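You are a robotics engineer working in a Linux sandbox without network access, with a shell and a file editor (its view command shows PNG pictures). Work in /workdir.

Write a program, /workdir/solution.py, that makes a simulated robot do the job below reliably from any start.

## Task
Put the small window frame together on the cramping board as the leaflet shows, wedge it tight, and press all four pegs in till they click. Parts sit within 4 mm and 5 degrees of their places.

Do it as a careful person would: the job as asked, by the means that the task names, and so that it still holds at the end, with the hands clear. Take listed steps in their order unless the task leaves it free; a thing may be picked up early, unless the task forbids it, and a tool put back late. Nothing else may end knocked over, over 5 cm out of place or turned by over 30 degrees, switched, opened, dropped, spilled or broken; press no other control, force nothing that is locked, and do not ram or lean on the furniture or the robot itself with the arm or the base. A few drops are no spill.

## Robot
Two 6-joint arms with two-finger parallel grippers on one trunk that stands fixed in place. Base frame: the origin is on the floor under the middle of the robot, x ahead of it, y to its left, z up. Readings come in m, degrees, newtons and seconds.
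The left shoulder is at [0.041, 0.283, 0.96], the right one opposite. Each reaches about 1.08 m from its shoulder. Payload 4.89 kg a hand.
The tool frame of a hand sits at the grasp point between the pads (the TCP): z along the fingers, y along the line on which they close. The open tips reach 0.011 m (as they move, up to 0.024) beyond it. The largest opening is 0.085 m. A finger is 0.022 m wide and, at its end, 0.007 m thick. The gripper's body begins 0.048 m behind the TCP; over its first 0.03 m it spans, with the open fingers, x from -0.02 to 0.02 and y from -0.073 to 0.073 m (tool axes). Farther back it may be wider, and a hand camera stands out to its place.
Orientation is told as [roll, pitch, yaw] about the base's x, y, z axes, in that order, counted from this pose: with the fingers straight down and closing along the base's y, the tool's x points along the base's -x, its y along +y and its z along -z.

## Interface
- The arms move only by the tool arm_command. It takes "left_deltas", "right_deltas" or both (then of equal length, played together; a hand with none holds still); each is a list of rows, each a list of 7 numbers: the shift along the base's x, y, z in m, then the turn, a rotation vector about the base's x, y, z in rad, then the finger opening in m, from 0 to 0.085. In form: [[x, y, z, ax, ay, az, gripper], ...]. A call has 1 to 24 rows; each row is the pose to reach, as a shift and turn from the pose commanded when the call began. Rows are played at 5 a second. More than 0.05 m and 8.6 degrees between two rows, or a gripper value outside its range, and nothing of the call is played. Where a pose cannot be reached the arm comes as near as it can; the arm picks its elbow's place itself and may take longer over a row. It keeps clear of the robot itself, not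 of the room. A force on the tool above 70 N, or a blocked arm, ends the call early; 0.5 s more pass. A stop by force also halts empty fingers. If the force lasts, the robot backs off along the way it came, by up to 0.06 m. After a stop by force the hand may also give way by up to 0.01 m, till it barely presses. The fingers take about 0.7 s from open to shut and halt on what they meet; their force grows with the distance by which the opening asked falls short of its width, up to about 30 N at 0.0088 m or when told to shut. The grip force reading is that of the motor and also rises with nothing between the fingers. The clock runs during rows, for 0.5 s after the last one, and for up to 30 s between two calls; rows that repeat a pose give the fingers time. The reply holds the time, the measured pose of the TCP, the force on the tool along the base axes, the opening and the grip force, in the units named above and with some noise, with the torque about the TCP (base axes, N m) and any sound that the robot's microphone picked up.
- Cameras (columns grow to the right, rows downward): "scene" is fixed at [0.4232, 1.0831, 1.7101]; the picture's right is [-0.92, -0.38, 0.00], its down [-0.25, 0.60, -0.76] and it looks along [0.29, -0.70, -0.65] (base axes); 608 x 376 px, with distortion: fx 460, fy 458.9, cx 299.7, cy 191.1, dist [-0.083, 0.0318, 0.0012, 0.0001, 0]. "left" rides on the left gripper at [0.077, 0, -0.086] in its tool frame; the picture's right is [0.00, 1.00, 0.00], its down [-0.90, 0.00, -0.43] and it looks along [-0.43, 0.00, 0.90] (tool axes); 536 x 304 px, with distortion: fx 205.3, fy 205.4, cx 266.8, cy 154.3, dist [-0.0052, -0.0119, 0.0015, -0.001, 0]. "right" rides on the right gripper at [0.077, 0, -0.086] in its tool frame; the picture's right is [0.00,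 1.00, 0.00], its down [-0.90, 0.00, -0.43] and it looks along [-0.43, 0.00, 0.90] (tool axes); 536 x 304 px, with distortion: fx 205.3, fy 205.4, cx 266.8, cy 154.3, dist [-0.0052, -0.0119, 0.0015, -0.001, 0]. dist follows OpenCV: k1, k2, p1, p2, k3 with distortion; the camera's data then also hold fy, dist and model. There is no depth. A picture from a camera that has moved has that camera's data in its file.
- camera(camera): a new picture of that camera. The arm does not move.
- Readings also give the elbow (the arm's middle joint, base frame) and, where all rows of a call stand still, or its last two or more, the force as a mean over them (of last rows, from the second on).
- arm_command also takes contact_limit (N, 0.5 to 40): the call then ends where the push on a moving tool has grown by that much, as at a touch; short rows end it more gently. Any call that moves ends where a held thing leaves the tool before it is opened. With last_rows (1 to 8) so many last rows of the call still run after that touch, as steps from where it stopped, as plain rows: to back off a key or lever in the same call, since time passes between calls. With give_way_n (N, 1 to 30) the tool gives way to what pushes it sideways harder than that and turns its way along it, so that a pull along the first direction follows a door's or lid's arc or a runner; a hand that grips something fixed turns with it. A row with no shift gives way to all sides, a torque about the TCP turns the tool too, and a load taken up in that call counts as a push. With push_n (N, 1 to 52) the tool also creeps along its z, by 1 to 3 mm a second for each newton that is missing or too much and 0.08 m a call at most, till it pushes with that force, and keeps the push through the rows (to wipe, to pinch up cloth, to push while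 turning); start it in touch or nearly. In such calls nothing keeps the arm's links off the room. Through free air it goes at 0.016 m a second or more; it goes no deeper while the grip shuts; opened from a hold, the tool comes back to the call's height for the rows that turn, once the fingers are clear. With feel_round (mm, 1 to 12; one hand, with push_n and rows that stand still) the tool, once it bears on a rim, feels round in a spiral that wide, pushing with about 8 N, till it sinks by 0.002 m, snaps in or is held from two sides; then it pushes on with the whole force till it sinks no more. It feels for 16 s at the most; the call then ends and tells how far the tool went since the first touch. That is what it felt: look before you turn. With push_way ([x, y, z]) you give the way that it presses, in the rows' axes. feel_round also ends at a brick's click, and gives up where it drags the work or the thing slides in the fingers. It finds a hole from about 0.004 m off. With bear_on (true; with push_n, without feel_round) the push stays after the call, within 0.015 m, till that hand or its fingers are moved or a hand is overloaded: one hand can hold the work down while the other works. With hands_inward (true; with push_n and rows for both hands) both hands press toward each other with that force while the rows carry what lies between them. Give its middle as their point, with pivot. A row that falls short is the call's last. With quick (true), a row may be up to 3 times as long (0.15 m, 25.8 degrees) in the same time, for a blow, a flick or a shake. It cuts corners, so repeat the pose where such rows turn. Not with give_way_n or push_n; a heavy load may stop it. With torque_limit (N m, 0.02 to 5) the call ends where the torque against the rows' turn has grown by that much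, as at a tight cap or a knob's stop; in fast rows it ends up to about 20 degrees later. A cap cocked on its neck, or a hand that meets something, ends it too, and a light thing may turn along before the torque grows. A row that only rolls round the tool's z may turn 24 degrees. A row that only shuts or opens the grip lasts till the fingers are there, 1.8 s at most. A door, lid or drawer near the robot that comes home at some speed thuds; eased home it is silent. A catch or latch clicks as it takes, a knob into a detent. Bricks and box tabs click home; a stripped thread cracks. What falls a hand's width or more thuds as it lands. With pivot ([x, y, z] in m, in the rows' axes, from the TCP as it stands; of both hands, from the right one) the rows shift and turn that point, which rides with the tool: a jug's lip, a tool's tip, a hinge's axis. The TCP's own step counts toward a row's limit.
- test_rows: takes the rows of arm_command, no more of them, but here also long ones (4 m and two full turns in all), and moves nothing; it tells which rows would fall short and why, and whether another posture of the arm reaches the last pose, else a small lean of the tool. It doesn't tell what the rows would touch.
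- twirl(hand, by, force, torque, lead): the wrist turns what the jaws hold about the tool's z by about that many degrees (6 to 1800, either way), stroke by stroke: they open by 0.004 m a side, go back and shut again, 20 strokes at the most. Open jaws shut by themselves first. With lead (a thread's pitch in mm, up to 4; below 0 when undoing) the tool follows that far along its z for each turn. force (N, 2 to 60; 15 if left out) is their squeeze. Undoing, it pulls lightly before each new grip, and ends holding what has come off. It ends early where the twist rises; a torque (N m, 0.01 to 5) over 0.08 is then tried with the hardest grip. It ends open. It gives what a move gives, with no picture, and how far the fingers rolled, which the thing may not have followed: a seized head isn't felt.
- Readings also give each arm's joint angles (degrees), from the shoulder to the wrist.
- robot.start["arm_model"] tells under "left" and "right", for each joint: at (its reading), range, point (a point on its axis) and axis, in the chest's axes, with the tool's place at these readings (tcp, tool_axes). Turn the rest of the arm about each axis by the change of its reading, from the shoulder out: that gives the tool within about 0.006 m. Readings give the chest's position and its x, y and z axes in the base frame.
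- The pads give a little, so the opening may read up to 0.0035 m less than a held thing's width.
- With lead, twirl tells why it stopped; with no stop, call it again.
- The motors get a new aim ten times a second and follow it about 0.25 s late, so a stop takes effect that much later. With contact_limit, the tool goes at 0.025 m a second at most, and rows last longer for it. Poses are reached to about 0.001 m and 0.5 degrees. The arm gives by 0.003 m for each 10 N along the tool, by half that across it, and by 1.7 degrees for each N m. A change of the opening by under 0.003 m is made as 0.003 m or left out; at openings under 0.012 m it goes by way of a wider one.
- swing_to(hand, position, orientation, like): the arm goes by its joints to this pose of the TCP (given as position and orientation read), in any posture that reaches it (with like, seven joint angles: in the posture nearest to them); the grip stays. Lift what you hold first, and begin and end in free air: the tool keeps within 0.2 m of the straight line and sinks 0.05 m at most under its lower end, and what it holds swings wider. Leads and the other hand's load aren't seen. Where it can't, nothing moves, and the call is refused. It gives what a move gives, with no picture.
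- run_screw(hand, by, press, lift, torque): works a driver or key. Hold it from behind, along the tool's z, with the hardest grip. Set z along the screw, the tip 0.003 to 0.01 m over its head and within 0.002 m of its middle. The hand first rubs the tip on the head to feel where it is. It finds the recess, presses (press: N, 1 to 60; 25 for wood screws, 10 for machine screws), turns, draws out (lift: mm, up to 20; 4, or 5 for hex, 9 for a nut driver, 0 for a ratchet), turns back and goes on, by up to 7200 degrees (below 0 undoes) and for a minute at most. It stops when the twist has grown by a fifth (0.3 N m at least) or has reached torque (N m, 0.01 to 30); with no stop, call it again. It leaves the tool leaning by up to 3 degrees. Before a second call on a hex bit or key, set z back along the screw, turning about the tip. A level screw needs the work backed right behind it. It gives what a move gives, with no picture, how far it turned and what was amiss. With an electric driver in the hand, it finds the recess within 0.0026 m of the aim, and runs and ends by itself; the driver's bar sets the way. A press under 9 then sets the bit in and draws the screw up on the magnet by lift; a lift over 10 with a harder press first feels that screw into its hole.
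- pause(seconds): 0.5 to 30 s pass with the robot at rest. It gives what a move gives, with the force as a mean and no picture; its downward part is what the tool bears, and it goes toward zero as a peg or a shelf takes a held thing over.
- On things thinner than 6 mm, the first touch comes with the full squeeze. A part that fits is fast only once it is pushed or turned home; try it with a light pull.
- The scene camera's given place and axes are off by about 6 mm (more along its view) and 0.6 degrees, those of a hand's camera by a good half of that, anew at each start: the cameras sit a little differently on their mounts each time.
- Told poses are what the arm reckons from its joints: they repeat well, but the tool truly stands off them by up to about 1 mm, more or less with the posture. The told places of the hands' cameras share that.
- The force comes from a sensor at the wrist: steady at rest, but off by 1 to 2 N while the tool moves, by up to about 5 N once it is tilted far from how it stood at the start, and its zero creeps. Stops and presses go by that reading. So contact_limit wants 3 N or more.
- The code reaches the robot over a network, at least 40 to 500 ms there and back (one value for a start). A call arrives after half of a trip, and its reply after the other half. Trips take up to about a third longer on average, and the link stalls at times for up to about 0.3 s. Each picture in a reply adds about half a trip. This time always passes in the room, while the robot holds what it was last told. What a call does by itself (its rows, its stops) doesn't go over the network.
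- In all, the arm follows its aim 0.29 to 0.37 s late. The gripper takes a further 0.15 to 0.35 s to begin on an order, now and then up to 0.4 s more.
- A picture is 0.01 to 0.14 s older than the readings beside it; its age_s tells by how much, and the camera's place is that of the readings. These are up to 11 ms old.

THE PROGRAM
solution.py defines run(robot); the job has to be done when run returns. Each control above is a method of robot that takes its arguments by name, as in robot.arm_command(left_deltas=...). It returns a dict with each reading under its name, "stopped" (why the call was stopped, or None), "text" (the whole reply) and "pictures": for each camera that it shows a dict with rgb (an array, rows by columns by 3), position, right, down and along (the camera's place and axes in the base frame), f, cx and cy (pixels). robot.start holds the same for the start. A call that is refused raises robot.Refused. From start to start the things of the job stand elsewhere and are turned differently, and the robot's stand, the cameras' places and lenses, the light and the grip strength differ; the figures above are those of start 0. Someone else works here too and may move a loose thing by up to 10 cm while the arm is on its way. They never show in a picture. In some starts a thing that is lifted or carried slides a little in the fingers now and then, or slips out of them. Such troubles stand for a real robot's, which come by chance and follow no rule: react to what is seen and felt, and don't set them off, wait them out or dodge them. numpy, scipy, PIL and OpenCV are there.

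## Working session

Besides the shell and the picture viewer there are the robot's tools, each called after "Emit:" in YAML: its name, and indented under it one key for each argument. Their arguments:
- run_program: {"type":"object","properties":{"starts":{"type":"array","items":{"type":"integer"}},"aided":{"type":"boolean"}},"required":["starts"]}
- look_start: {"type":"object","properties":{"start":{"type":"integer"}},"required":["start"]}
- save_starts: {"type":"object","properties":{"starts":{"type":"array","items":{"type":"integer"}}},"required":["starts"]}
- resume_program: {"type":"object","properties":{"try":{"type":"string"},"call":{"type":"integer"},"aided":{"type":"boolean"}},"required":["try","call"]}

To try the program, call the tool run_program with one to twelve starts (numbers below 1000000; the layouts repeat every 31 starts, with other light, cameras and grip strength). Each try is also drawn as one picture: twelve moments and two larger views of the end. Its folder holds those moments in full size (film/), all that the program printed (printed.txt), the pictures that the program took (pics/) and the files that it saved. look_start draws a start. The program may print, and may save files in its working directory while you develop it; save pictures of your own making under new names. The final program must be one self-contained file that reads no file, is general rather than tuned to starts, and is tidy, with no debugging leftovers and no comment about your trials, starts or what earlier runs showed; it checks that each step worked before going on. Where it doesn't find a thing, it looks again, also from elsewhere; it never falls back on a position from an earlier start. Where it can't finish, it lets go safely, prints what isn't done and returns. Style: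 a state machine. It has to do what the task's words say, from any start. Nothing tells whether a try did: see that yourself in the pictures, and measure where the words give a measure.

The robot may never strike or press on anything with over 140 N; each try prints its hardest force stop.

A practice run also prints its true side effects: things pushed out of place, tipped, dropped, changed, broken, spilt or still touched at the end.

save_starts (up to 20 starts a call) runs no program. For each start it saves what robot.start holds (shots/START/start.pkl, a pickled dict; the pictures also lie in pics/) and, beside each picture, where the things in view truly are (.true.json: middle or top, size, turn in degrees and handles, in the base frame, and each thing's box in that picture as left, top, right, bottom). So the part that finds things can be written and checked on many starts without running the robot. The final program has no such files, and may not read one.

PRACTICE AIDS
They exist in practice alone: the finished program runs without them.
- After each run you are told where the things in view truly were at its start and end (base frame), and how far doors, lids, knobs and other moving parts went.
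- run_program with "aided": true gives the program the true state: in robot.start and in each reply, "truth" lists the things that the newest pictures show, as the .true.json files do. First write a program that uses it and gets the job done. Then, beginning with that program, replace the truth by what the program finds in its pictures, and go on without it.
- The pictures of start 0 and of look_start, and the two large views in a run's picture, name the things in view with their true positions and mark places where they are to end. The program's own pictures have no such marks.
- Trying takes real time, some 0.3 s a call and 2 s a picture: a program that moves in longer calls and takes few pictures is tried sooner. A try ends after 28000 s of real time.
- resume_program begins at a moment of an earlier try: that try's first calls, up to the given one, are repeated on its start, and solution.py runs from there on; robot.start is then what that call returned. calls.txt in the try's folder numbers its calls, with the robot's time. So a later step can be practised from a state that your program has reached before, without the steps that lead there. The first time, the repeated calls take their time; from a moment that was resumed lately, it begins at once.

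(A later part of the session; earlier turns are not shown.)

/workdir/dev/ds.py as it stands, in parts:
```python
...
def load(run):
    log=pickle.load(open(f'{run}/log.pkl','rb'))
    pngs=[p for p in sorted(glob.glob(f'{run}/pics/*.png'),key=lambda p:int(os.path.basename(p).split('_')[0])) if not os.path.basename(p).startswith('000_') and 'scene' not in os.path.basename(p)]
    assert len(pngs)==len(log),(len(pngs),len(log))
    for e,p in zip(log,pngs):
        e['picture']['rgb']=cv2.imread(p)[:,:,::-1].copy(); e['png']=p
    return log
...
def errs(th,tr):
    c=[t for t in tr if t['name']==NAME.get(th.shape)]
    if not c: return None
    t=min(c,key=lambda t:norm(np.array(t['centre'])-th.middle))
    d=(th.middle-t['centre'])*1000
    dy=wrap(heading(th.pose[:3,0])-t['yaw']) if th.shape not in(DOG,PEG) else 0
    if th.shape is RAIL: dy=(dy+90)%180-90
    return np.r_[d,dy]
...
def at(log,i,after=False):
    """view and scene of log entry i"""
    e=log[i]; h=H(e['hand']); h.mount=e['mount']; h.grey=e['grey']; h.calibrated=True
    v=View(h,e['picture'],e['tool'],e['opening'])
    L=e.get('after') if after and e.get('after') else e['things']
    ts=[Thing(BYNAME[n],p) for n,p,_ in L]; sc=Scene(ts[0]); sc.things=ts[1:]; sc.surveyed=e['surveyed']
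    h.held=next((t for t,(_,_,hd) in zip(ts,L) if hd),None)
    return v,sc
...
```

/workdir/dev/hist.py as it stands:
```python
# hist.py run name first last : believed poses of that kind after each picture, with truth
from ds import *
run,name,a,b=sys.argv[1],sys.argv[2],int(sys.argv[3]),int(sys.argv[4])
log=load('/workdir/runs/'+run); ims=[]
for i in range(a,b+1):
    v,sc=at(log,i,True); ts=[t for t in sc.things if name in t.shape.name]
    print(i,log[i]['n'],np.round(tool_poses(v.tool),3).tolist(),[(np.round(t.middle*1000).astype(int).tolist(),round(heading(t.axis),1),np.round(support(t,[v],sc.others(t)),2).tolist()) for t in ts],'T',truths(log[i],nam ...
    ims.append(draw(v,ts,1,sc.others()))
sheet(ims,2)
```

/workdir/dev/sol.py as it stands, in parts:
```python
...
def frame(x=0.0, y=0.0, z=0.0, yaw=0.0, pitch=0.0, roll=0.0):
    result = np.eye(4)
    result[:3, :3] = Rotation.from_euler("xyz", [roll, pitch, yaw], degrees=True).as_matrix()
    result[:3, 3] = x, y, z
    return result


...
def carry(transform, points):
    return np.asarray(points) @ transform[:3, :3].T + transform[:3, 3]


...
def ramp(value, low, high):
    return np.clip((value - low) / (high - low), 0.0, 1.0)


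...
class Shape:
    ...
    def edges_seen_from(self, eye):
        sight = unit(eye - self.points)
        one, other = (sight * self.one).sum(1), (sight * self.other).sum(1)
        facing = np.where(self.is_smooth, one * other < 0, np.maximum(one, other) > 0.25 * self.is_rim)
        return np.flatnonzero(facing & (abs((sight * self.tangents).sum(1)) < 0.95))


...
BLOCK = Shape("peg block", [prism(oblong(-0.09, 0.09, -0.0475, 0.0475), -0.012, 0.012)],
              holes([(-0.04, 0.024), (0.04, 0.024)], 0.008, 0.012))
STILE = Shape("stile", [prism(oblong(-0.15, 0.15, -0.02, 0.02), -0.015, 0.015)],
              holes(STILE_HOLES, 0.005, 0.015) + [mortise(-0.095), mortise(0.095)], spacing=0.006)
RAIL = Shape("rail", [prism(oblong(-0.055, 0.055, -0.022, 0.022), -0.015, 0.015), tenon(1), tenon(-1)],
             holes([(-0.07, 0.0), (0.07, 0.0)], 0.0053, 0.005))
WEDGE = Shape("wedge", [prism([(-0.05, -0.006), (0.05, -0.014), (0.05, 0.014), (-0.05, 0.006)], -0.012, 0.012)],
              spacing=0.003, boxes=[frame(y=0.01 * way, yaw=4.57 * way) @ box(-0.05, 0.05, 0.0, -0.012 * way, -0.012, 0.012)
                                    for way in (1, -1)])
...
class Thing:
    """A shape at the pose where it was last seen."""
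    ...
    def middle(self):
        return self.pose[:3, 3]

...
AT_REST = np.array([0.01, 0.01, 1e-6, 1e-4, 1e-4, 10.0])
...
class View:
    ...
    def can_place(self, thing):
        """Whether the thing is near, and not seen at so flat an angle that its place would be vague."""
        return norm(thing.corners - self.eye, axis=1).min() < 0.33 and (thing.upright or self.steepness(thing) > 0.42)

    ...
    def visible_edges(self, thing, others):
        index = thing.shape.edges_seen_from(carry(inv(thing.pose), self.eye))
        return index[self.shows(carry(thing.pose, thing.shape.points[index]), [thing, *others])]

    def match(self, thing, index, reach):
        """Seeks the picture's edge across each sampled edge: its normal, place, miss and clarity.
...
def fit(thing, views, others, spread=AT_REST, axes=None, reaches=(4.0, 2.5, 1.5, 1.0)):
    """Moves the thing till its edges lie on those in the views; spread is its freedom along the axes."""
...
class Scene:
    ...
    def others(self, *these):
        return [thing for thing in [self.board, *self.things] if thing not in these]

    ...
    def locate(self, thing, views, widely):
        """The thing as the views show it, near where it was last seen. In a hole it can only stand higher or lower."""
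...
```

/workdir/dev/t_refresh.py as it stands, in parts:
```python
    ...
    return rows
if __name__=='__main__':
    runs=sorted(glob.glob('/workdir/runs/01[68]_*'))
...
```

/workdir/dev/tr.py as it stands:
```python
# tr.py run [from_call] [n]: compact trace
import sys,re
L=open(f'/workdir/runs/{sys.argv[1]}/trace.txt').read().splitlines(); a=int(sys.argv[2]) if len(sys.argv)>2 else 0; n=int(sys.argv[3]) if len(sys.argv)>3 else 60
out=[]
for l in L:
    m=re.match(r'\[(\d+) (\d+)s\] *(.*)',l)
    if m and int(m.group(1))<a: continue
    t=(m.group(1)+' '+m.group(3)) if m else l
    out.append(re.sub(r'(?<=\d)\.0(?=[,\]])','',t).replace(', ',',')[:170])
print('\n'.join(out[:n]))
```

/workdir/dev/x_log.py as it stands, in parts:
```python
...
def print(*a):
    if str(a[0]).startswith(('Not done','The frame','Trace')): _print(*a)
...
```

Emit:
run_program:
  starts: [49,50,51,52,53,54,55,56,57,58,59,60]
  aided: true

```text
start 49: the program ran to its end; ended at 902 s after 437 calls; force stops 0; side effects: none; picture: runs/020_start49/film.png
truly, at the start (base frame, m): frame stile middle [0.793, 0.189, 0.755], turned -179.0 degrees; frame rail middle [0.717, -0.292, 0.755], turned 13.0 degrees; cramp wedge middle [0.905, 0.435, 0.752], turned -1.0 degrees; frame stile middle [0.892, 0.277, 0.755], turned 1.0 degrees; frame rail middle [0.739, -0.405, 0.755], turned 15.0 degrees; cramp wedge middle [0.735, 0.413, 0.752], turned -12.0 degrees; round dog middle [0.868, -0.253, 0.752], turned 7.0 degrees; round dog middle [0.997, -0.384, 0.77], turned -178.0 degrees; frame peg middle [0.881, -0.324, 0.773], turned 1.0 degrees; frame peg middle [0.882, -0.368, 0.773], turned 1.0 degrees; frame peg middle [0.883, -0.412, 0.773], turned 1.0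 degrees; frame peg middle [0.885, -0.456, 0.773], turned 1.0 degrees
truly, at the end (base frame, m): frame stile middle [0.758, -0.03, 0.777], turned -90.0 degrees; frame rail middle [0.833, 0.065, 0.777], turned 0.0 degrees; cramp wedge middle [0.728, 0.058, 0.774], turned -95.0 degrees; frame stile middle [0.908, -0.03, 0.777], turned 90.0 degrees; frame rail middle [0.833, -0.125, 0.777], turned 0.0 degrees; cramp wedge middle [0.728, -0.113, 0.774], turned -95.0 degrees; round dog middle [0.705, -0.115, 0.772], turned 100.0 degrees; round dog middle [0.705, 0.055, 0.772], turned -138.0 degrees; frame peg middle [0.903, 0.065, 0.791], turned 34.0 degrees; frame peg middle [0.763, -0.125, 0.791], turned 22.0 degrees; frame peg middle [0.903, -0.125, 0.791], turned 19.0 degrees; frame peg middle [0.763, 0.065, 0.791], turned 37.0 degrees; power switch middle [0.394, -0.72, 0.875], turned to 90.0 degrees (shut 0.0, open 90.0); baluster middle [0.738, 0.68, 0.829], turned -90.0 degrees; planer plug middle [0.433, -0.66, 0.62], turned -90.0 degrees
truly, parts that move: power switch turns from 0 (shut) to 90 (open) degrees: 90 at the start, 90 to 90 on the way, 90 at the end
The frame is together, wedged and pegged.

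start 50: the program ran to its end; ended at 1059 s after 440 calls; force stops 0; side effects: none; picture: runs/020_start50/film.png
truly, at the start (base frame, m): frame stile middle [0.857, 0.139, 0.755], turned 178.0 degrees; frame rail middle [0.732, -0.301, 0.755], turned -174.0 degrees; cramp wedge middle [0.827, 0.332, 0.752], turned -70.0 degrees; frame stile middle [0.882, 0.222, 0.755], turned -177.0 degrees; frame rail middle [0.766, -0.468, 0.755], turned 84.0 degrees; cramp wedge middle [0.703, 0.318, 0.752], turned -91.0 degrees; round dog middle [0.706, -0.438, 0.77], turned -172.0 degrees; round dog middle [0.833, -0.458, 0.77], turned 176.0 degrees; frame peg middle [0.932, -0.343, 0.773], turned -16.0 degrees; frame peg middle [0.919, -0.385, 0.773], turned -16.0 degrees; frame peg middle [0.907, -0.427, 0.773], turned -16.0 degrees; frame peg middle [0.894, -0.469, 0.773], turned -16.0 degrees; peg block middle [0.936, -0.413, 0.752], turned -106.0 degrees
truly, at the end (base frame, m): frame stile middle [0.758, -0.08, 0.777], turned -90.0 degrees; frame rail middle [0.833, -0.175, 0.777], turned -180.0 degrees; cramp wedge middle [0.728, 0.008, 0.774], turned -95.0 degrees; frame stile middle [0.908, -0.08, 0.777], turned 90.0 degrees; frame rail middle [0.833, 0.015, 0.777], turned 0.0 degrees; cramp wedge middle [0.728, -0.162, 0.774], turned -95.0 degrees; round dog middle [0.705, 0.005, 0.772], turned -122.0 degrees; round dog middle [0.705, -0.165, 0.772], turned -162.0 degrees; frame peg middle [0.763, -0.175, 0.791], turned 0.0 degrees; frame peg middle [0.903, -0.175, 0.791], turned -5.0 degrees; frame peg middle [0.903, 0.015, 0.791], turned 19.0 degrees; frame peg middle [0.763, 0.015, 0.791], turned 17.0 degrees; baluster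 middle [0.738, 0.63, 0.829], turned -90.0 degrees; drilled block middle [0.738, 0.63, 0.752], turned -90.0 degrees
The frame is together, wedged and pegged.

start 51: the program ran to its end; ended at 788 s after 415 calls; force stops 0; side effects: none; picture: runs/020_start51/film.png
truly, at the start (base frame, m): frame stile middle [0.786, 0.171, 0.755], turned 180.0 degrees; frame rail middle [0.702, -0.304, 0.755], turned -1.0 degrees; cramp wedge middle [0.709, 0.38, 0.752], turned -88.0 degrees; frame stile middle [0.808, 0.247, 0.755], turned 180.0 degrees; frame rail middle [0.71, -0.473, 0.755], turned 54.0 degrees; cramp wedge middle [0.927, 0.334, 0.752], turned -54.0 degrees; round dog middle [1.049, -0.475, 0.77], turned -144.0 degrees; round dog middle [0.825, -0.457, 0.77], turned -35.0 degrees; frame peg middle [0.94, -0.313, 0.773], turned -19.0 degrees; frame peg middle [0.926, -0.355, 0.773], turned -19.0 degrees; frame peg middle [0.912, -0.396, 0.773], turned -19.0 degrees; frame peg middle [0.898, -0.438, 0.773], turned -19.0 degrees; peg block middle [0.942, -0.383, 0.752], turned -109.0 degrees
truly, at the end (base frame, m): frame stile middle [0.908, -0.08, 0.777], turned 90.0 degrees; frame rail middle [0.833, -0.175, 0.777], turned 0.0 degrees; cramp wedge middle [0.728, -0.162, 0.774], turned -95.0 degrees; frame stile middle [0.758, -0.079, 0.777], turned -90.0 degrees; frame rail middle [0.833, 0.015, 0.777], turned 0.0 degrees; cramp wedge middle [0.728, 0.007, 0.774], turned -95.0 degrees; round dog middle [0.705, -0.165, 0.772], turned -129.0 degrees; round dog middle [0.705, 0.005, 0.772], turned -3.0 degrees; frame peg middle [0.763, -0.174, 0.791], turned -7.0 degrees; frame peg middle [0.903, -0.175, 0.791], turned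 0.0 degrees; frame peg middle [0.763, 0.016, 0.791], turned 10.0 degrees; frame peg middle [0.903, 0.015, 0.791], turned 16.0 degrees; power switch middle [0.394, -0.77, 0.875], turned to 90.0 degrees (shut 0.0, open 90.0)
truly, parts that move: power switch turns from 0 (shut) to 90 (open) degrees: 90 at the start, 90 to 90 on the way, 90 at the end
The frame is together, wedged and pegged.

start 52: the program ran to its end; ended at 693 s after 385 calls; force stops 0; side effects: none; picture: runs/020_start52/film.png
truly, at the start (base frame, m): frame stile middle [0.821, 0.217, 0.755], turned -179.0 degrees; frame rail middle [0.919, -0.476, 0.755], turned 163.0 degrees; cramp wedge middle [0.71, 0.46, 0.752], turned 12.0 degrees; frame stile middle [0.776, 0.287, 0.755], turned 180.0 degrees; frame rail middle [0.852, -0.305, 0.755], turned -91.0 degrees; cramp wedge middle [0.904, 0.368, 0.752], turned -23.0 degrees; round dog middle [0.663, -0.311, 0.77], turned 176.0 degrees; round dog middle [0.713, -0.377, 0.77], turned -95.0 degrees; frame peg middle [0.926, -0.238, 0.773], turned 2.0 degrees; frame peg middle [0.927, -0.282, 0.773], turned 2.0 degrees; frame peg middle [0.929, -0.326, 0.773], turned 2.0 degrees; frame peg middle [0.931, -0.37, 0.773], turned 2.0 degrees
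truly, at the end (base frame, m): frame stile middle [0.728, -0.043, 0.777], turned -90.0 degrees; frame rail middle [0.833, 0.065, 0.777], turned 180.0 degrees; cramp wedge middle [0.71, 0.46, 0.752], turned 12.0 degrees; frame stile middle [0.908, -0.03, 0.777], turned 90.0 degrees; frame rail middle [0.833, -0.125, 0.777], turned 180.0 degrees; cramp wedge middle [0.904, 0.368, 0.752], turned -23.0 degrees; round dog middle [0.663, -0.311, 0.77], turned 176.0 degrees; round dog middle [0.713, -0.377, 0.77], turned -95.0 degrees; frame peg middle [0.927, -0.282, 0.773], turned 2.0 degrees; power switch middle [0.394, -0.72, 0.875], turned to 90.0 degrees (shut 0.0, open 90.0); baluster middle [0.738, 0.68, 0.829], turned -90.0 degrees; planer plug middle [0.433, -0.66, 0.62], turned -90.0 degrees
truly, parts that move: power switch turns from 0 (shut) to 90 (open) degrees: 90 at the start, 90 to 90 on the way, 90 at the end
Not done: near stile, left dog, right dog, left wedge, right wedge, far left peg, far right peg, near left peg, near right peg

start 53: the program ran to its end; ended at 898 s after 410 calls; force stops 0; side effects: none; picture: runs/020_start53/film.png
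truly, at the start (base frame, m): frame stile middle [0.802, 0.191, 0.755], turned -176.0 degrees; frame rail middle [0.739, -0.465, 0.755], turned 22.0 degrees; cramp wedge middle [0.772, 0.468, 0.752], turned 104.0 degrees; frame stile middle [0.817, 0.294, 0.755], turned -180.0 degrees; frame rail middle [0.719, -0.367, 0.755], turned -1.0 degrees; cramp wedge middle [0.924, 0.417, 0.752], turned -5.0 degrees; round dog middle [0.997, -0.288, 0.77], turned 75.0 degrees; round dog middle [0.775, -0.251, 0.77], turned 86.0 degrees; frame peg middle [0.879, -0.308, 0.773], turned 6.0 degrees; frame peg middle [0.884, -0.351, 0.773], turned 6.0 degrees; frame peg middle [0.888, -0.395, 0.773], turned 6.0 degrees; frame peg middle [0.893, -0.439, 0.773], turned 6.0 degrees
truly, at the end (base frame, m): frame stile middle [0.758, -0.028, 0.777], turned -90.0 degrees; frame rail middle [0.833, -0.124, 0.777], turned 0.0 degrees; cramp wedge middle [0.728, -0.112, 0.774], turned -95.0 degrees; frame stile middle [0.908, -0.03, 0.777], turned 90.0 degrees; frame rail middle [0.833, 0.066, 0.777], turned 0.0 degrees; cramp wedge middle [0.728, 0.058, 0.774], turned -95.0 degrees; round dog middle [0.705, -0.115, 0.772], turned 99.0 degrees; round dog middle [0.705, 0.055, 0.772], turned 110.0 degrees; frame peg middle [0.763, 0.067, 0.791], turned 36.0 degrees; frame peg middle [0.903, 0.065, 0.791], turned 42.0 degrees; frame peg middle [0.763, -0.123, 0.791], turned 31.0 degrees; frame peg middle [0.903, -0.125, 0.791], turned 31.0 degrees; baluster middle [0.738, 0.68, 0.829], turned -90.0 degrees; planer plug middle [0.433, -0.66, 0.62], turned -90.0 degrees
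The frame is together, wedged and pegged.

start 54: the program ran to its end; ended at 856 s after 412 calls; force stops 0; side effects: none; picture: runs/020_start54/film.png
truly, at the start (base frame, m): frame stile middle [0.778, 0.221, 0.755], turned 177.0 degrees; frame rail middle [0.647, -0.278, 0.755], turned 97.0 degrees; cramp wedge middle [0.782, 0.404, 0.752], turned 84.0 degrees; frame stile middle [0.949, 0.463, 0.755], turned 80.0 degrees; frame rail middle [0.737, -0.466, 0.755], turned 132.0 degrees; cramp wedge middle [0.705, 0.512, 0.752], turned 70.0 degrees; round dog middle [0.768, -0.299, 0.77], turned 130.0 degrees; round dog middle [1.025, -0.338, 0.77], turned 169.0 degrees; frame peg middle [0.87, -0.306, 0.773], turned 13.0 degrees; frame peg middle [0.88, -0.349, 0.773], turned 13.0 degrees; frame peg middle [0.89, -0.392, 0.773], turned 13.0 degrees; frame peg middle [0.9, -0.435, 0.773], turned 13.0 degrees; peg block middle [0.908, -0.365, 0.752], turned -77.0 degrees
truly, at the end (base frame, m): frame stile middle [0.908, -0.03, 0.777], turned 90.0 degrees; frame rail middle [0.833, -0.125, 0.777], turned 180.0 degrees; cramp wedge middle [0.728, -0.113, 0.774], turned -95.0 degrees; frame stile middle [0.758, -0.03, 0.777], turned -90.0 degrees; frame rail middle [0.833, 0.065, 0.777], turned 180.0 degrees; cramp wedge middle [0.728, 0.057, 0.774], turned -95.0 degrees; round dog middle [0.705, 0.055, 0.772], turned 154.0 degrees; round dog middle [0.705, -0.115, 0.772], turned -171.0 degrees; frame peg middle [0.763, -0.125, 0.791], turned 26.0 degrees; frame peg middle [0.903, -0.125, 0.791], turned 29.0 degrees; frame peg middle [0.903, 0.065, 0.791], turned 57.0 degrees; frame peg middle [0.763, 0.065, 0.791], turned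 48.0 degrees; baluster middle [0.738, 0.68, 0.829], turned -90.0 degrees; planer plug middle [0.433, -0.66, 0.62], turned -90.0 degrees
The frame is together, wedged and pegged.

start 55: the program ran to its end; ended at 855 s after 423 calls; force stops 0; side effects: none; picture: runs/020_start55/film.png
truly, at the start (base frame, m): frame stile middle [0.806, 0.133, 0.755], turned -177.0 degrees; frame rail middle [0.743, -0.343, 0.755], turned 8.0 degrees; cramp wedge middle [0.73, 0.372, 0.752], turned -61.0 degrees; frame stile middle [0.857, 0.228, 0.755], turned -170.0 degrees; frame rail middle [0.729, -0.492, 0.755], turned -90.0 degrees; cramp wedge middle [0.81, 0.063, 0.752], turned 8.0 degrees; round dog middle [0.906, -0.596, 0.77], turned -167.0 degrees; round dog middle [0.968, -0.248, 0.77], turned -67.0 degrees; frame peg middle [0.908, -0.394, 0.773], turned -1.0 degrees; frame peg middle [0.907, -0.438, 0.773], turned -1.0 degrees; frame peg middle [0.907, -0.482, 0.773], turned -1.0 degrees; frame peg middle [0.906, -0.526, 0.773], turned -1.0 degrees; baluster middle [0.738, 0.58, 0.829], turned -90.0 degrees
truly, at the end (base frame, m): frame stile middle [0.908, -0.132, 0.777], turned 90.0 degrees; frame rail middle [0.833, -0.226, 0.777], turned 0.0 degrees; cramp wedge middle [0.728, -0.212, 0.774], turned -95.0 degrees; frame stile middle [0.758, -0.132, 0.777], turned -90.0 degrees; frame rail middle [0.833, -0.036, 0.777], turned 0.0 degrees; cramp wedge middle [0.728, -0.043, 0.774], turned -95.0 degrees; round dog middle [0.705, -0.045, 0.772], turned -123.0 degrees; round dog middle [0.705, -0.215, 0.772], turned -51.0 degrees; frame peg middle [0.903, -0.037, 0.791], turned 32.0 degrees; frame peg middle [0.903,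 -0.227, 0.791], turned 13.0 degrees; frame peg middle [0.763, -0.227, 0.791], turned 18.0 degrees; frame peg middle [0.763, -0.037, 0.791], turned 29.0 degrees; baluster middle [0.738, 0.58, 0.829], turned -90.0 degrees; drilled block middle [0.738, 0.58, 0.752], turned -90.0 degrees
The frame is together, wedged and pegged.

start 56: the program ran to its end; ended at 824 s after 415 calls; force stops 0; side effects: none; picture: runs/020_start56/film.png
truly, at the start (base frame, m): frame stile middle [0.913, 0.188, 0.755], turned 175.0 degrees; frame rail middle [0.774, -0.481, 0.755], turned 173.0 degrees; cramp wedge middle [0.74, 0.306, 0.752], turned -167.0 degrees; frame stile middle [0.959, 0.29, 0.755], turned 170.0 degrees; frame rail middle [0.769, -0.379, 0.755], turned -172.0 degrees; cramp wedge middle [0.891, 0.407, 0.752], turned -87.0 degrees; round dog middle [0.855, -0.261, 0.77], turned 157.0 degrees; round dog middle [0.8, -0.259, 0.77], turned -103.0 degrees; frame peg middle [0.945, -0.247, 0.773], turned -3.0 degrees; frame peg middle [0.943, -0.291, 0.773], turned -3.0 degrees; frame peg middle [0.942, -0.335, 0.773], turned -3.0 degrees; frame peg middle [0.94, -0.379, 0.773], turned -3.0 degrees; peg block middle [0.966, -0.314, 0.752], turned -93.0 degrees
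truly, at the end (base frame, m): frame stile middle [0.808, -0.029, 0.777], turned -90.0 degrees; frame rail middle [0.883, -0.124, 0.777], turned 180.0 degrees; cramp wedge middle [0.777, 0.057, 0.774], turned -95.0 degrees; frame stile middle [0.958, -0.03, 0.777], turned 90.0 degrees; frame rail middle [0.883, 0.066, 0.777], turned 180.0 degrees; cramp wedge middle [0.778, -0.112, 0.774], turned -95.0 degrees; round dog middle [0.755, 0.055, 0.772], turned -178.0 degrees; round dog middle [0.755, -0.115, 0.772], turned -85.0 degrees; frame peg middle [0.953, 0.065, 0.791], turned 32.0 degrees; frame peg middle [0.953, -0.125, 0.791], turned -4.0 degrees; frame peg middle [0.813, 0.066, 0.791], turned 30.0 degrees; frame peg middle [0.813, -0.124, 0.791], turned 23.0 degrees; power switch middle [0.444, -0.72, 0.875], turned to 90.0 degrees (shut 0.0, open 90.0)
truly, parts that move: power switch turns from 0 (shut) to 90 (open) degrees: 90 at the start, 90 to 90 on the way, 90 at the end
The frame is together, wedged and pegged.

start 57: the program ran to its end; ended at 973 s after 454 calls; force stops 0; side effects: none; picture: runs/020_start57/film.png
truly, at the start (base frame, m): frame stile middle [0.789, 0.118, 0.755], turned -179.0 degrees; frame rail middle [0.732, -0.369, 0.755], turned 13.0 degrees; cramp wedge middle [0.782, 0.204, 0.752], turned 136.0 degrees; frame stile middle [0.827, 0.411, 0.755], turned 178.0 degrees; frame rail middle [0.729, -0.551, 0.755], turned -57.0 degrees; cramp wedge middle [0.628, 0.245, 0.752], turned 98.0 degrees; round dog middle [1.05, -0.534, 0.77], turned 57.0 degrees; round dog middle [0.858, -0.424, 0.77], turned -12.0 degrees; frame peg middle [0.908, -0.413, 0.773], turned 6.0 degrees; frame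 peg middle [0.913, -0.457, 0.773], turned 6.0 degrees; frame peg middle [0.917, -0.501, 0.773], turned 6.0 degrees; frame peg middle [0.922, -0.545, 0.773], turned 6.0 degrees; peg block middle [0.939, -0.476, 0.752], turned -84.0 degrees
truly, at the end (base frame, m): frame stile middle [0.758, -0.128, 0.777], turned -90.0 degrees; frame rail middle [0.833, -0.034, 0.777], turned -1.0 degrees; cramp wedge middle [0.728, -0.212, 0.774], turned -95.0 degrees; frame stile middle [0.908, -0.13, 0.777], turned 90.0 degrees; frame rail middle [0.833, -0.224, 0.777], turned 0.0 degrees; cramp wedge middle [0.727, -0.043, 0.774], turned -95.0 degrees; round dog middle [0.705, -0.215, 0.772], turned 71.0 degrees; round dog middle [0.705, -0.045, 0.772], turned 23.0 degrees; frame peg middle [0.903, -0.225, 0.791], turned 26.0 degrees; frame peg middle [0.903, -0.035, 0.791], turned 42.0 degrees; frame peg middle [0.763, -0.223, 0.791], turned 19.0 degrees; frame peg middle [0.762, -0.033, 0.791], turned 34.0 degrees; baluster middle [0.738, 0.58, 0.829], turned -90.0 degrees; drilled block middle [0.738, 0.58, 0.752], turned -90.0 degrees
truly, parts that move: power switch turns from 0 (shut) to 90 (open) degrees: 90 at the start, 90 to 90 on the way, 90 at the end
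The frame is together, wedged and pegged.

start 58: the program ran to its end; ended at 1212 s after 517 calls; force stops 0; side effects: none; picture: runs/020_start58/film.png
truly, at the start (base frame, m): frame stile middle [0.968, 0.342, 0.755], turned 16.0 degrees; frame rail middle [0.719, -0.165, 0.755], turned 7.0 degrees; cramp wedge middle [0.683, 0.413, 0.752], turned -13.0 degrees; frame stile middle [0.823, 0.494, 0.755], turned -7.0 degrees; frame rail middle [0.748, -0.301, 0.755], turned -83.0 degrees; cramp wedge middle [0.744, 0.307, 0.752], turned -102.0 degrees; round dog middle [1.005, -0.311, 0.77], turned 6.0 degrees; round dog middle [0.875, -0.369, 0.77], turned 142.0 degrees; frame peg middle [0.875, -0.159, 0.773], turned -5.0 degrees; frame peg middle [0.872, -0.203, 0.773], turned -5.0 degrees; frame peg middle [0.868, -0.247, 0.773], turned -5.0 degrees; frame peg middle [0.865, -0.29, 0.773], turned -5.0 degrees; peg block middle [0.894, -0.227, 0.752], turned -95.0 degrees
truly, at the end (base frame, m): frame stile middle [0.758, 0.069, 0.777], turned -90.0 degrees; frame rail middle [0.833, 0.164, 0.777], turned 0.0 degrees; cramp wedge middle [0.728, 0.159, 0.774], turned -95.0 degrees; frame stile middle [0.908, 0.069, 0.777], turned 90.0 degrees; frame rail middle [0.833, -0.026, 0.777], turned 0.0 degrees; cramp wedge middle [0.728, -0.013, 0.774], turned -95.0 degrees; round dog middle [0.705, -0.015, 0.772], turned 37.0 degrees; round dog middle [0.705, 0.155, 0.772], turned -177.0 degrees; frame peg middle [0.903, 0.164, 0.791], turned 25.0 degrees; frame peg middle [0.903, -0.026, 0.791], turned 8.0 degrees; frame peg middle [0.763, 0.164, 0.791], turned 20.0 degrees; power switch middle [0.394, -0.62, 0.875], turned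 to 90.0 degrees (shut 0.0, open 90.0); planer plug middle [0.433, -0.56, 0.62], turned -90.0 degrees
truly, parts that move: power switch turns from 0 (shut) to 90 (open) degrees: 90 at the start, 90 to 90 on the way, 90 at the end
The frame is together, wedged and pegged.

start 59: the program ran to its end; ended at 999 s after 453 calls; force stops 0; side effects: none; picture: runs/020_start59/film.png
truly, at the start (base frame, m): frame stile middle [0.854, 0.124, 0.755], turned 178.0 degrees; frame rail middle [0.741, -0.384, 0.755], turned 5.0 degrees; cramp wedge middle [0.769, 0.285, 0.752], turned -47.0 degrees; frame stile middle [0.774, 0.2, 0.755], turned 178.0 degrees; frame rail middle [0.75, -0.515, 0.755], turned 171.0 degrees; cramp wedge middle [1.019, 0.268, 0.752], turned -20.0 degrees; round dog middle [1.042, -0.457, 0.77], turned -117.0 degrees; round dog middle [0.764, -0.323, 0.77], turned -138.0 degrees; frame peg middle [0.888, -0.354, 0.773], turned 0.0 degrees; frame peg middle [0.887, -0.398, 0.773], turned 0.0 degrees; frame peg middle [0.887, -0.442, 0.773], turned 0.0 degrees; frame peg middle [0.887, -0.486, 0.773], turned 0.0 degrees; peg block middle [0.911, -0.42, 0.752], turned -90.0 degrees
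truly, at the end (base frame, m): frame stile middle [0.758, -0.129, 0.777], turned -90.0 degrees; frame rail middle [0.833, -0.225, 0.777], turned 0.0 degrees; cramp wedge middle [0.728, -0.043, 0.774], turned -95.0 degrees; frame stile middle [0.908, -0.13, 0.777], turned 90.0 degrees; frame rail middle [0.833, -0.035, 0.777], turned 180.0 degrees; cramp wedge middle [0.728, -0.212, 0.774], turned -95.0 degrees; round dog middle [0.705, -0.215, 0.772], turned -93.0 degrees; round dog middle [0.705, -0.045, 0.772], turned -102.0 degrees; frame peg middle [0.903, -0.225, 0.791], turned 11.0 degrees; frame peg middle [0.763, -0.034, 0.791], turned 52.0 degrees; frame peg middle [0.763, -0.224, 0.791], turned 22.0 degrees; frame peg middle [0.903, -0.035, 0.791], turned 36.0 degrees; baluster middle [0.738, 0.58, 0.829], turned -90.0 degrees; drilled block middle [0.738, 0.58, 0.752], turned -90.0 degrees
The frame is together, wedged and pegged.

start 60: the program ran to its end; ended at 832 s after 432 calls; force stops 0; side effects: none; picture: runs/020_start60/film.png
truly, at the start (base frame, m): frame stile middle [0.806, 0.301, 0.755], turned 174.0 degrees; frame rail middle [0.9, -0.371, 0.755], turned 2.0 degrees; cramp wedge middle [0.769, 0.547, 0.752], turned -115.0 degrees; frame stile middle [0.9, 0.396, 0.755], turned -1.0 degrees; frame rail middle [0.684, -0.212, 0.755], turned 113.0 degrees; cramp wedge middle [0.998, 0.52, 0.752], turned -121.0 degrees; round dog middle [0.967, 0.116, 0.77], turned -34.0 degrees; round dog middle [0.771, -0.134, 0.77], turned 56.0 degrees; frame peg middle [0.926, -0.17, 0.773], turned 4.0 degrees; frame peg middle [0.929, -0.213, 0.773], turned 4.0 degrees; frame peg middle [0.933, -0.257, 0.773], turned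 4.0 degrees; frame peg middle [0.936, -0.301, 0.773], turned 4.0 degrees
truly, at the end (base frame, m): frame stile middle [0.908, 0.07, 0.777], turned 90.0 degrees; frame rail middle [0.833, 0.166, 0.777], turned 0.0 degrees; cramp wedge middle [0.728, 0.158, 0.774], turned -95.0 degrees; frame stile middle [0.758, 0.072, 0.777], turned -90.0 degrees; frame rail middle [0.833, -0.024, 0.777], turned 180.0 degrees; cramp wedge middle [0.728, -0.013, 0.774], turned -95.0 degrees; round dog middle [0.705, -0.015, 0.772], turned -51.0 degrees; round dog middle [0.705, 0.155, 0.772], turned 86.0 degrees; frame peg middle [0.903, 0.165, 0.791], turned 24.0 degrees; frame peg middle [0.903, -0.025, 0.791], turned 29.0 degrees; frame peg middle [0.763, 0.167, 0.791], turned 36.0 degrees; frame peg middle [0.763, -0.023, 0.791], turned 28.0 degrees; power switch middle [0.394, -0.62, 0.875], turned to 90.0 degrees (shut 0.0, open 90.0); planer plug middle [0.433, -0.56, 0.62], turned -90.0 degrees
truly, parts that move: power switch turns from 0 (shut) to 90 (open) degrees: 90 at the start, 90 to 90 on the way, 90 at the end
The frame is together, wedged and pegged.
```

```bash
cd /workdir; for d in runs/020_*; do echo "== $d $(tail -1 $d/trace.txt | grep -o 'cpu.*')"; grep -E "TROUBLE|lost|recall|confirm|drag|left the|stopover" $d/trace.txt | cut -c1-130 | head -9; done; python dev/tr.py 020_start52 150 30
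```

```text
== runs/020_start49 cpu 118
[154 314s]   ! [] stopped in row 6 (left hand): the held thing left the tool; the commanded pose is now the 
[154 314s]   TROUBLE the stile slipped from the fingers
[162 328s]   recall stile [0.779, 0.162, 0.819] 0.0 False
[168 364s]    confirm stile [0.795, 0.2, 0.755] 0.91
== runs/020_start50 cpu 111
[226 557s]   TROUBLE the grip on the wedge is not right
[234 573s]   recall wedge [0.846, 0.313, 0.752] 0.0 False
[240 598s]    confirm wedge [0.794, 0.236, 0.752] 0.9
== runs/020_start51 cpu 89
== runs/020_start52 cpu 87
[45 104s]   TROUBLE the stile has been moved
[58 123s]   TROUBLE the stile has been moved
[75 149s]   TROUBLE the stile has been moved
== runs/020_start53 cpu 93
== runs/020_start54 cpu 94
== runs/020_start55 cpu 141
[216 421s] drag left wedge [82.2, 107.3, -22.0] 102.1 pic 54
[218 448s]    drag right [0.816, 0.066, 0.798, 30.0, 10.0, 0.0] [0.827, 0.093, 0.79, 30.0, 10.0, 0.0]
== runs/020_start56 cpu 92
== runs/020_start57 cpu 123
[42 108s]   TROUBLE the fingers came down on something
[54 132s]   TROUBLE the stile is not where it was
[61 146s]   recall stile [0.798, 0.101, 0.755] 0.56 False
[67 182s]    confirm stile [0.857, 0.102, 0.755] 0.97
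== runs/020_start58 cpu 130
[154 375s]   TROUBLE the stile has been moved
[171 408s]   TROUBLE the stile has been moved
[188 442s]   TROUBLE the stile has been moved
[205 476s]   TROUBLE the stile has been moved
[217 498s]   TROUBLE the stile is not where it was
[224 514s]   recall stile [0.945, 0.336, 0.755] 0.0 False
[230 546s]    confirm stile [1.047, 0.362, 0.755] 0.96
== runs/020_start59 cpu 119
[44 113s]   TROUBLE the stile has been moved
[57 141s]   TROUBLE the stile is not where it was
[64 155s]   recall stile [0.773, 0.201, 0.755] 0.59 False
[70 187s]    confirm stile [0.833, 0.199, 0.755] 0.93
== runs/020_start60 cpu 93
[236 464s]   lost dog [0.706, -0.015, 0.77] (0.31, 0.36) pic 58
[249 488s]   recall dog [0.706, -0.015, 0.77] 0.0 False
150 drive True [-6.4,0.3,0.2] [-1.5,-0.3,0.2]
155 bring right rail pic 46
157 plan right transfer 1.1 [0.853,-0.305,0.769,89.22,5,-0] [0.777,-0.124,0.791,-0.025,5,0]
163 grip 44.0 0.94 0.47
163 put_down right rail pic 48
166 steady 1.01 1.01 [0,0,0] [-0,-0,-0]
168 down 0.5
173 slide_in right rail [-54.6,-1.1,-0] 0.0 pic 50
180 grip 44.0 0.96 0.43
183 drive True [-6,-0.1,0.2] [0,-0.2,0.1]
188 bring near stile pic 53
191 plan left transfer 0.2 [0.788,0.22,0.77,0.7,0,0] [0.702,-0.029,0.792,89.855,0,-0]
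196 grip 40.0 0.18 0.17
196 put_down near stile pic 55
199 steady 0.23 0.96 [0,0.3,-0.3] [-0.1,0.4,-0.5]
201 down -0.6
206 slide_in near stile [-53.3,-11.2,0] 0.1 pic 57
214 grip 40.0 0.01 0.16
216 drive True [-36.6,-0.9,0.2] [-1.3,-0.6,0.9]
221 slide_in near stile [-30.1,-13.1,0] 0.2 pic 60
228 grip 40.0 1.0 0.21
229 drive True [-35.7,-14.5,-0.1] [-1.1,0.6,0.4]
234 slide_in near stile [-29.9,-12.8,0] 0.1 pic 63
241 grip 40.0 0.99 0.17
242 drive True [-35.6,-14.2,-0.1] [-0.7,0.6,-0.5]
247 slide_in near stile [-30.3,-12.7,0] 0.2 pic 66
254 grip 40.0 1.0 0.17
255 drive True [-36.1,-14.6,-0.3] [-1.4,0,0.3]
260 slide_in near stile [-29.9,-12.5,0] 0.1 pic 69
268 grip 40.0 0.96 0.17
```

```bash
cd /workdir && python dev/tr.py 020_start52 36 14; cd dev; export OMP_NUM_THREADS=1; python hist.py 020_start52 stile 17 20 | cut -c1-330; cp /tmp/m.png /tmp/m1.png; python hist.py 020_start52 stile 53 58 | cut -c1-330
```

```text
37 found stile [0.821,0.218,0.755] [-1,-0.01,-0] 0.89 pic 16
37 found stile [0.776,0.288,0.755] [-1,0.01,-0] 0.85 pic 16
37 found rail [0.919,-0.475,0.755] [-0.96,0.29,-0] 0.86 pic 16
37 found rail [0.853,-0.304,0.755] [0.01,1,-0] 0.83 pic 16
37 found peg block [0.953,-0.302,0.752] [0.03,-1,0] 0.9 pic 16
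37 found peg [0.928,-0.281,0.772] [-0,0,1] 0.9 pic 16
37 found peg [0.931,-0.369,0.772] [-0,0,1] 0.85 pic 16
37 found peg [0.93,-0.325,0.772] [-0,0,1] 0.85 pic 16
37 found peg [0.927,-0.237,0.773] [-0,0,1] 0.81 pic 16
37 found wedge [0.71,0.461,0.752] [0.98,0.2,0] 0.94 pic 16
37 found wedge [0.904,0.369,0.752] [0.92,-0.4,-0] 0.89 pic 16
37 found dog [0.713,-0.375,0.77] [0,-0,1] 1.1 pic 16
37 found dog [0.663,-0.309,0.77] [0,0,1] 1.09 pic 16
37 bring far stile pic 17
17 40 [0.776, 0.288, 0.855, -0.188, 0.031, 0.102] [([821, 217, 755], np.float64(-179.6), [0.99, 0.66]), ([776, 287, 755], np.float64(179.5), [1.0, 0.73])] T [([0.821, 0.217, 0.755], -179.0, 0), ([0.776, 0.287, 0.755], 180.0, 0)]
18 45 [0.776, 0.288, 0.775, -0.655, 0.07, 0.059] [([821, 217, 755], np.float64(-179.6), [0.84, 0.32]), ([776, 287, 755], np.float64(179.5), [0.01, 0.18])] T [([0.821, 0.217, 0.755], -179.0, 0), ([0.776, 0.288, 0.755], 180.0, 0)]
19 50 [0.804, 0.288, 0.863, -0.133, 0.056, 0.064] [([821, 217, 755], np.float64(-179.6), [1.0, 0.71]), ([776, 287, 755], np.float64(179.5), [0.74, 0.68])] T [([0.821, 0.217, 0.755], -179.0, 0), ([0.775, 0.288, 0.755], 180.0, 0)]
20 51 [0.804, 0.288, 0.863, -0.133, 0.056, 0.064] [([821, 217, 755], np.float64(-179.6), [1.0, 0.71]), ([776, 289, 755], np.float64(179.4), [1.0, 0.68])] T [([0.821, 0.217, 0.755], -179.0, 0), ([0.775, 0.288, 0.755], 180.0, 0)]
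53 191 [0.801, 0.22, 0.855, 0.281, 0.543, -0.234] [([788, 220, 755], np.float64(-179.3), [0.6, 0.64]), ([908, -29, 777], np.float64(89.8), [0.96, 0.11])] T [([0.749, 0.219, 0.755], -179.0, 0), ([0.908, -0.03, 0.777], 90.0, 0)]
54 196 [0.789, 0.22, 0.77, 0.4, 0.471, -0.216] [([788, 220, 755], np.float64(-179.3), [0.18, 0.17]), ([908, -29, 777], np.float64(89.8), [0.0, 0.0])] T [([0.749, 0.219, 0.755], -179.0, 0), ([0.908, -0.03, 0.777], 90.0, 0)]
55 199 [0.705, -0.029, 0.81, 89.69, 0.08, -0.131] [([705, -30, 795], np.float64(-90.0), [0.13, 0.17]), ([908, -29, 777], np.float64(89.8), [0.99, 0.09])] T [([0.704, -0.069, 0.795], -90.0, 0), ([0.908, -0.03, 0.777], 90.0, 0)]
56 206 [0.705, -0.03, 0.87, 89.736, 1.401, -0.56] [([705, -40, 777], np.float64(-90.2), [0.64, 0.63]), ([908, -29, 777], np.float64(89.8), [1.0, 0.34])] T [([0.705, -0.068, 0.777], -90.0, 0), ([0.908, -0.03, 0.777], 90.0, 0)]
57 209 [0.705, -0.038, 0.856, -90.347, 0.523, -0.13] [([705, -54, 777], np.float64(-90.2), [0.67, 0.56]), ([908, -29, 777], np.float64(89.8), [0.97, 0.29])] T [([0.705, -0.068, 0.777], -90.0, 0), ([0.908, -0.03, 0.777], 90.0, 0)]
58 214 [0.705, -0.052, 0.792, -90.275, 0.446, -0.087] [([705, -54, 777], np.float64(-90.2), [0.01, 0.16]), ([909, -29, 777], np.float64(89.9), [0.91, 0.04])] T [([0.706, -0.068, 0.777], -90.0, 0), ([0.908, -0.03, 0.777], 90.0, 0)]
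```

View /tmp/m.png

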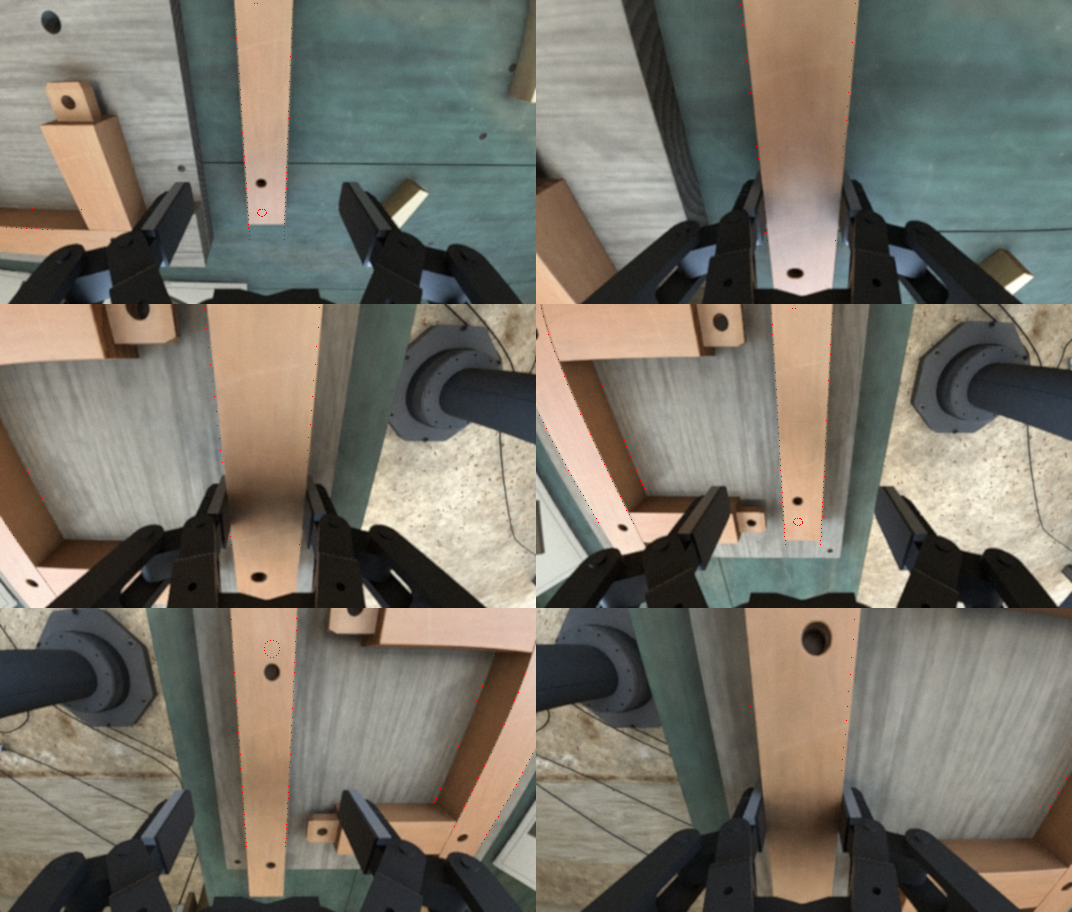

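```bash
cd /workdir/dev && export OMP_NUM_THREADS=1 && cat > t_cross.py <<'EOF'
from ds import *
from multiprocessing import Pool
def parts(th,v,oth):
    idx=v.visible_edges(th,oth)
    if len(idx)<6: return None
    _,_,miss,cl=v.match(th,idx,1.0); hit=cl*ramp(abs(miss),1.8,1.0)
    cross=abs(th.shape.tangents[idx,0])<.9
    cross|=th.shape.is_rim[idx]
    return (hit[~cross].mean() if (~cross).any() else np.nan, hit[cross].mean() if cross.any() else np.nan, cross.sum(), len(idx)/len(th.shape.edges_seen_from(carry(inv(th.pose),v.eye))))
def one(run):
    log=load(run); rows=[]
    for i,e in enumerate(log):
        if not e.get('after') or not e['truth'] or i%2: continue
        v,sc=at(log,i,True)
        for th in sc.things:
            if th.shape not in(STILE,RAIL,WEDGE,BLOCK) or th is v.hand.held or not v.can_place(th): continue
            oth=sc.others(th); tr=sc.locate(th,[v],False); a=errs(tr,e['truth'])
            if a is None or norm(a[:3])>2.5: continue
            p=parts(tr,v,oth)
            if not p or p[3]<.2: continue
            w=Thing(th.shape,tr.pose@frame([.012,-.02,.035,-.012][i//2%4])); fit(w,[v],oth,AT_REST,reaches=(3.,2.,1.5,1.))
            q=parts(w,v,oth) if norm(w.middle-tr.middle)>.005 else None
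            rows.append((th.shape.name,th.middle[2]>.77,p,q))
    return rows
if __name__=='__main__':
    with Pool(2) as p: R=sum(p.map(one,sorted(glob.glob('/workdir/runs/020_*')),1),[])
    pickle.dump(R,open('/tmp/cross.pkl','wb'))
    for k in sorted({r[:2] for r in R}):
        for lo,hi in((4,10),(10,20),(20,999)):
            g=[r[2][1] for r in R if r[:2]==k and lo<=r[2][2]<hi]; b=[r[3][1] for r in R if r[:2]==k and r[3] and lo<=r[3][2]<hi]
            if g and b: print(k,lo,len(g),'right',np.round(np.percentile(g,[0,1,5,25,50]),2),len(b),'wrong',np.round(np.percentile(b,[50,75,95,100]),2))
EOF
time python t_cross.py
```

```text
('peg block', np.False_) 4 3 right [0.63 0.63 0.64 0.69 0.75] 5 wrong [0.08 0.11 0.66 0.8 ]
('peg block', np.False_) 10 9 right [0.61 0.61 0.61 0.78 0.85] 5 wrong [0.16 0.22 0.24 0.24]
('peg block', np.False_) 20 164 right [0.68 0.76 0.81 0.9  0.95] 153 wrong [0.09 0.21 0.33 0.99]
('rail', np.False_) 20 47 right [0.58 0.63 0.71 0.8  0.88] 45 wrong [0.15 0.18 0.28 0.56]
('rail', np.True_) 4 1 right [0.88 0.88 0.88 0.88 0.88] 6 wrong [0.06 0.17 0.34 0.39]
('rail', np.True_) 10 106 right [0.3  0.39 0.56 0.78 0.91] 43 wrong [0.06 0.13 0.34 0.43]
('rail', np.True_) 20 251 right [0.31 0.44 0.6  0.77 0.84] 289 wrong [0.13 0.2  0.32 0.49]
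('stile', np.False_) 4 11 right [0.8  0.81 0.81 0.84 0.93] 1 wrong [0. 0. 0. 0.]
('stile', np.False_) 10 12 right [0.41 0.43 0.49 0.63 0.71] 14 wrong [0.02 0.09 0.14 0.16]
('stile', np.False_) 20 38 right [0.7  0.7  0.72 0.85 0.9 ] 34 wrong [0.08 0.12 0.23 0.28]
('stile', np.True_) 4 18 right [0.86 0.87 0.88 0.98 1.  ] 12 wrong [0.05 0.23 0.32 0.33]
('stile', np.True_) 10 56 right [0.58 0.61 0.71 0.9  0.98] 48 wrong [0.02 0.11 0.18 0.23]
('stile', np.True_) 20 312 right [0.56 0.66 0.81 0.93 0.96] 315 wrong [0.08 0.14 0.24 0.42]
('wedge', np.False_) 10 22 right [0.57 0.59 0.7  0.88 0.94] 3 wrong [0.08 0.27 0.43 0.47]
('wedge', np.False_) 20 54 right [0.64 0.66 0.75 0.82 0.9 ] 23 wrong [0.11 0.24 0.46 0.47]
('wedge', np.True_) 4 1 right [0.62 0.62 0.62 0.62 0.62] 1 wrong [0. 0. 0. 0.]
('wedge', np.True_) 10 34 right [0.73 0.74 0.76 0.94 0.98] 30 wrong [0.06 0.12 0.43 0.69]
('wedge', np.True_) 20 129 right [0.69 0.72 0.76 0.82 0.87] 80 wrong [0.13 0.32 0.57 0.61]
real	0m28.683s
user	0m53.713s
sys	0m1.523s
```

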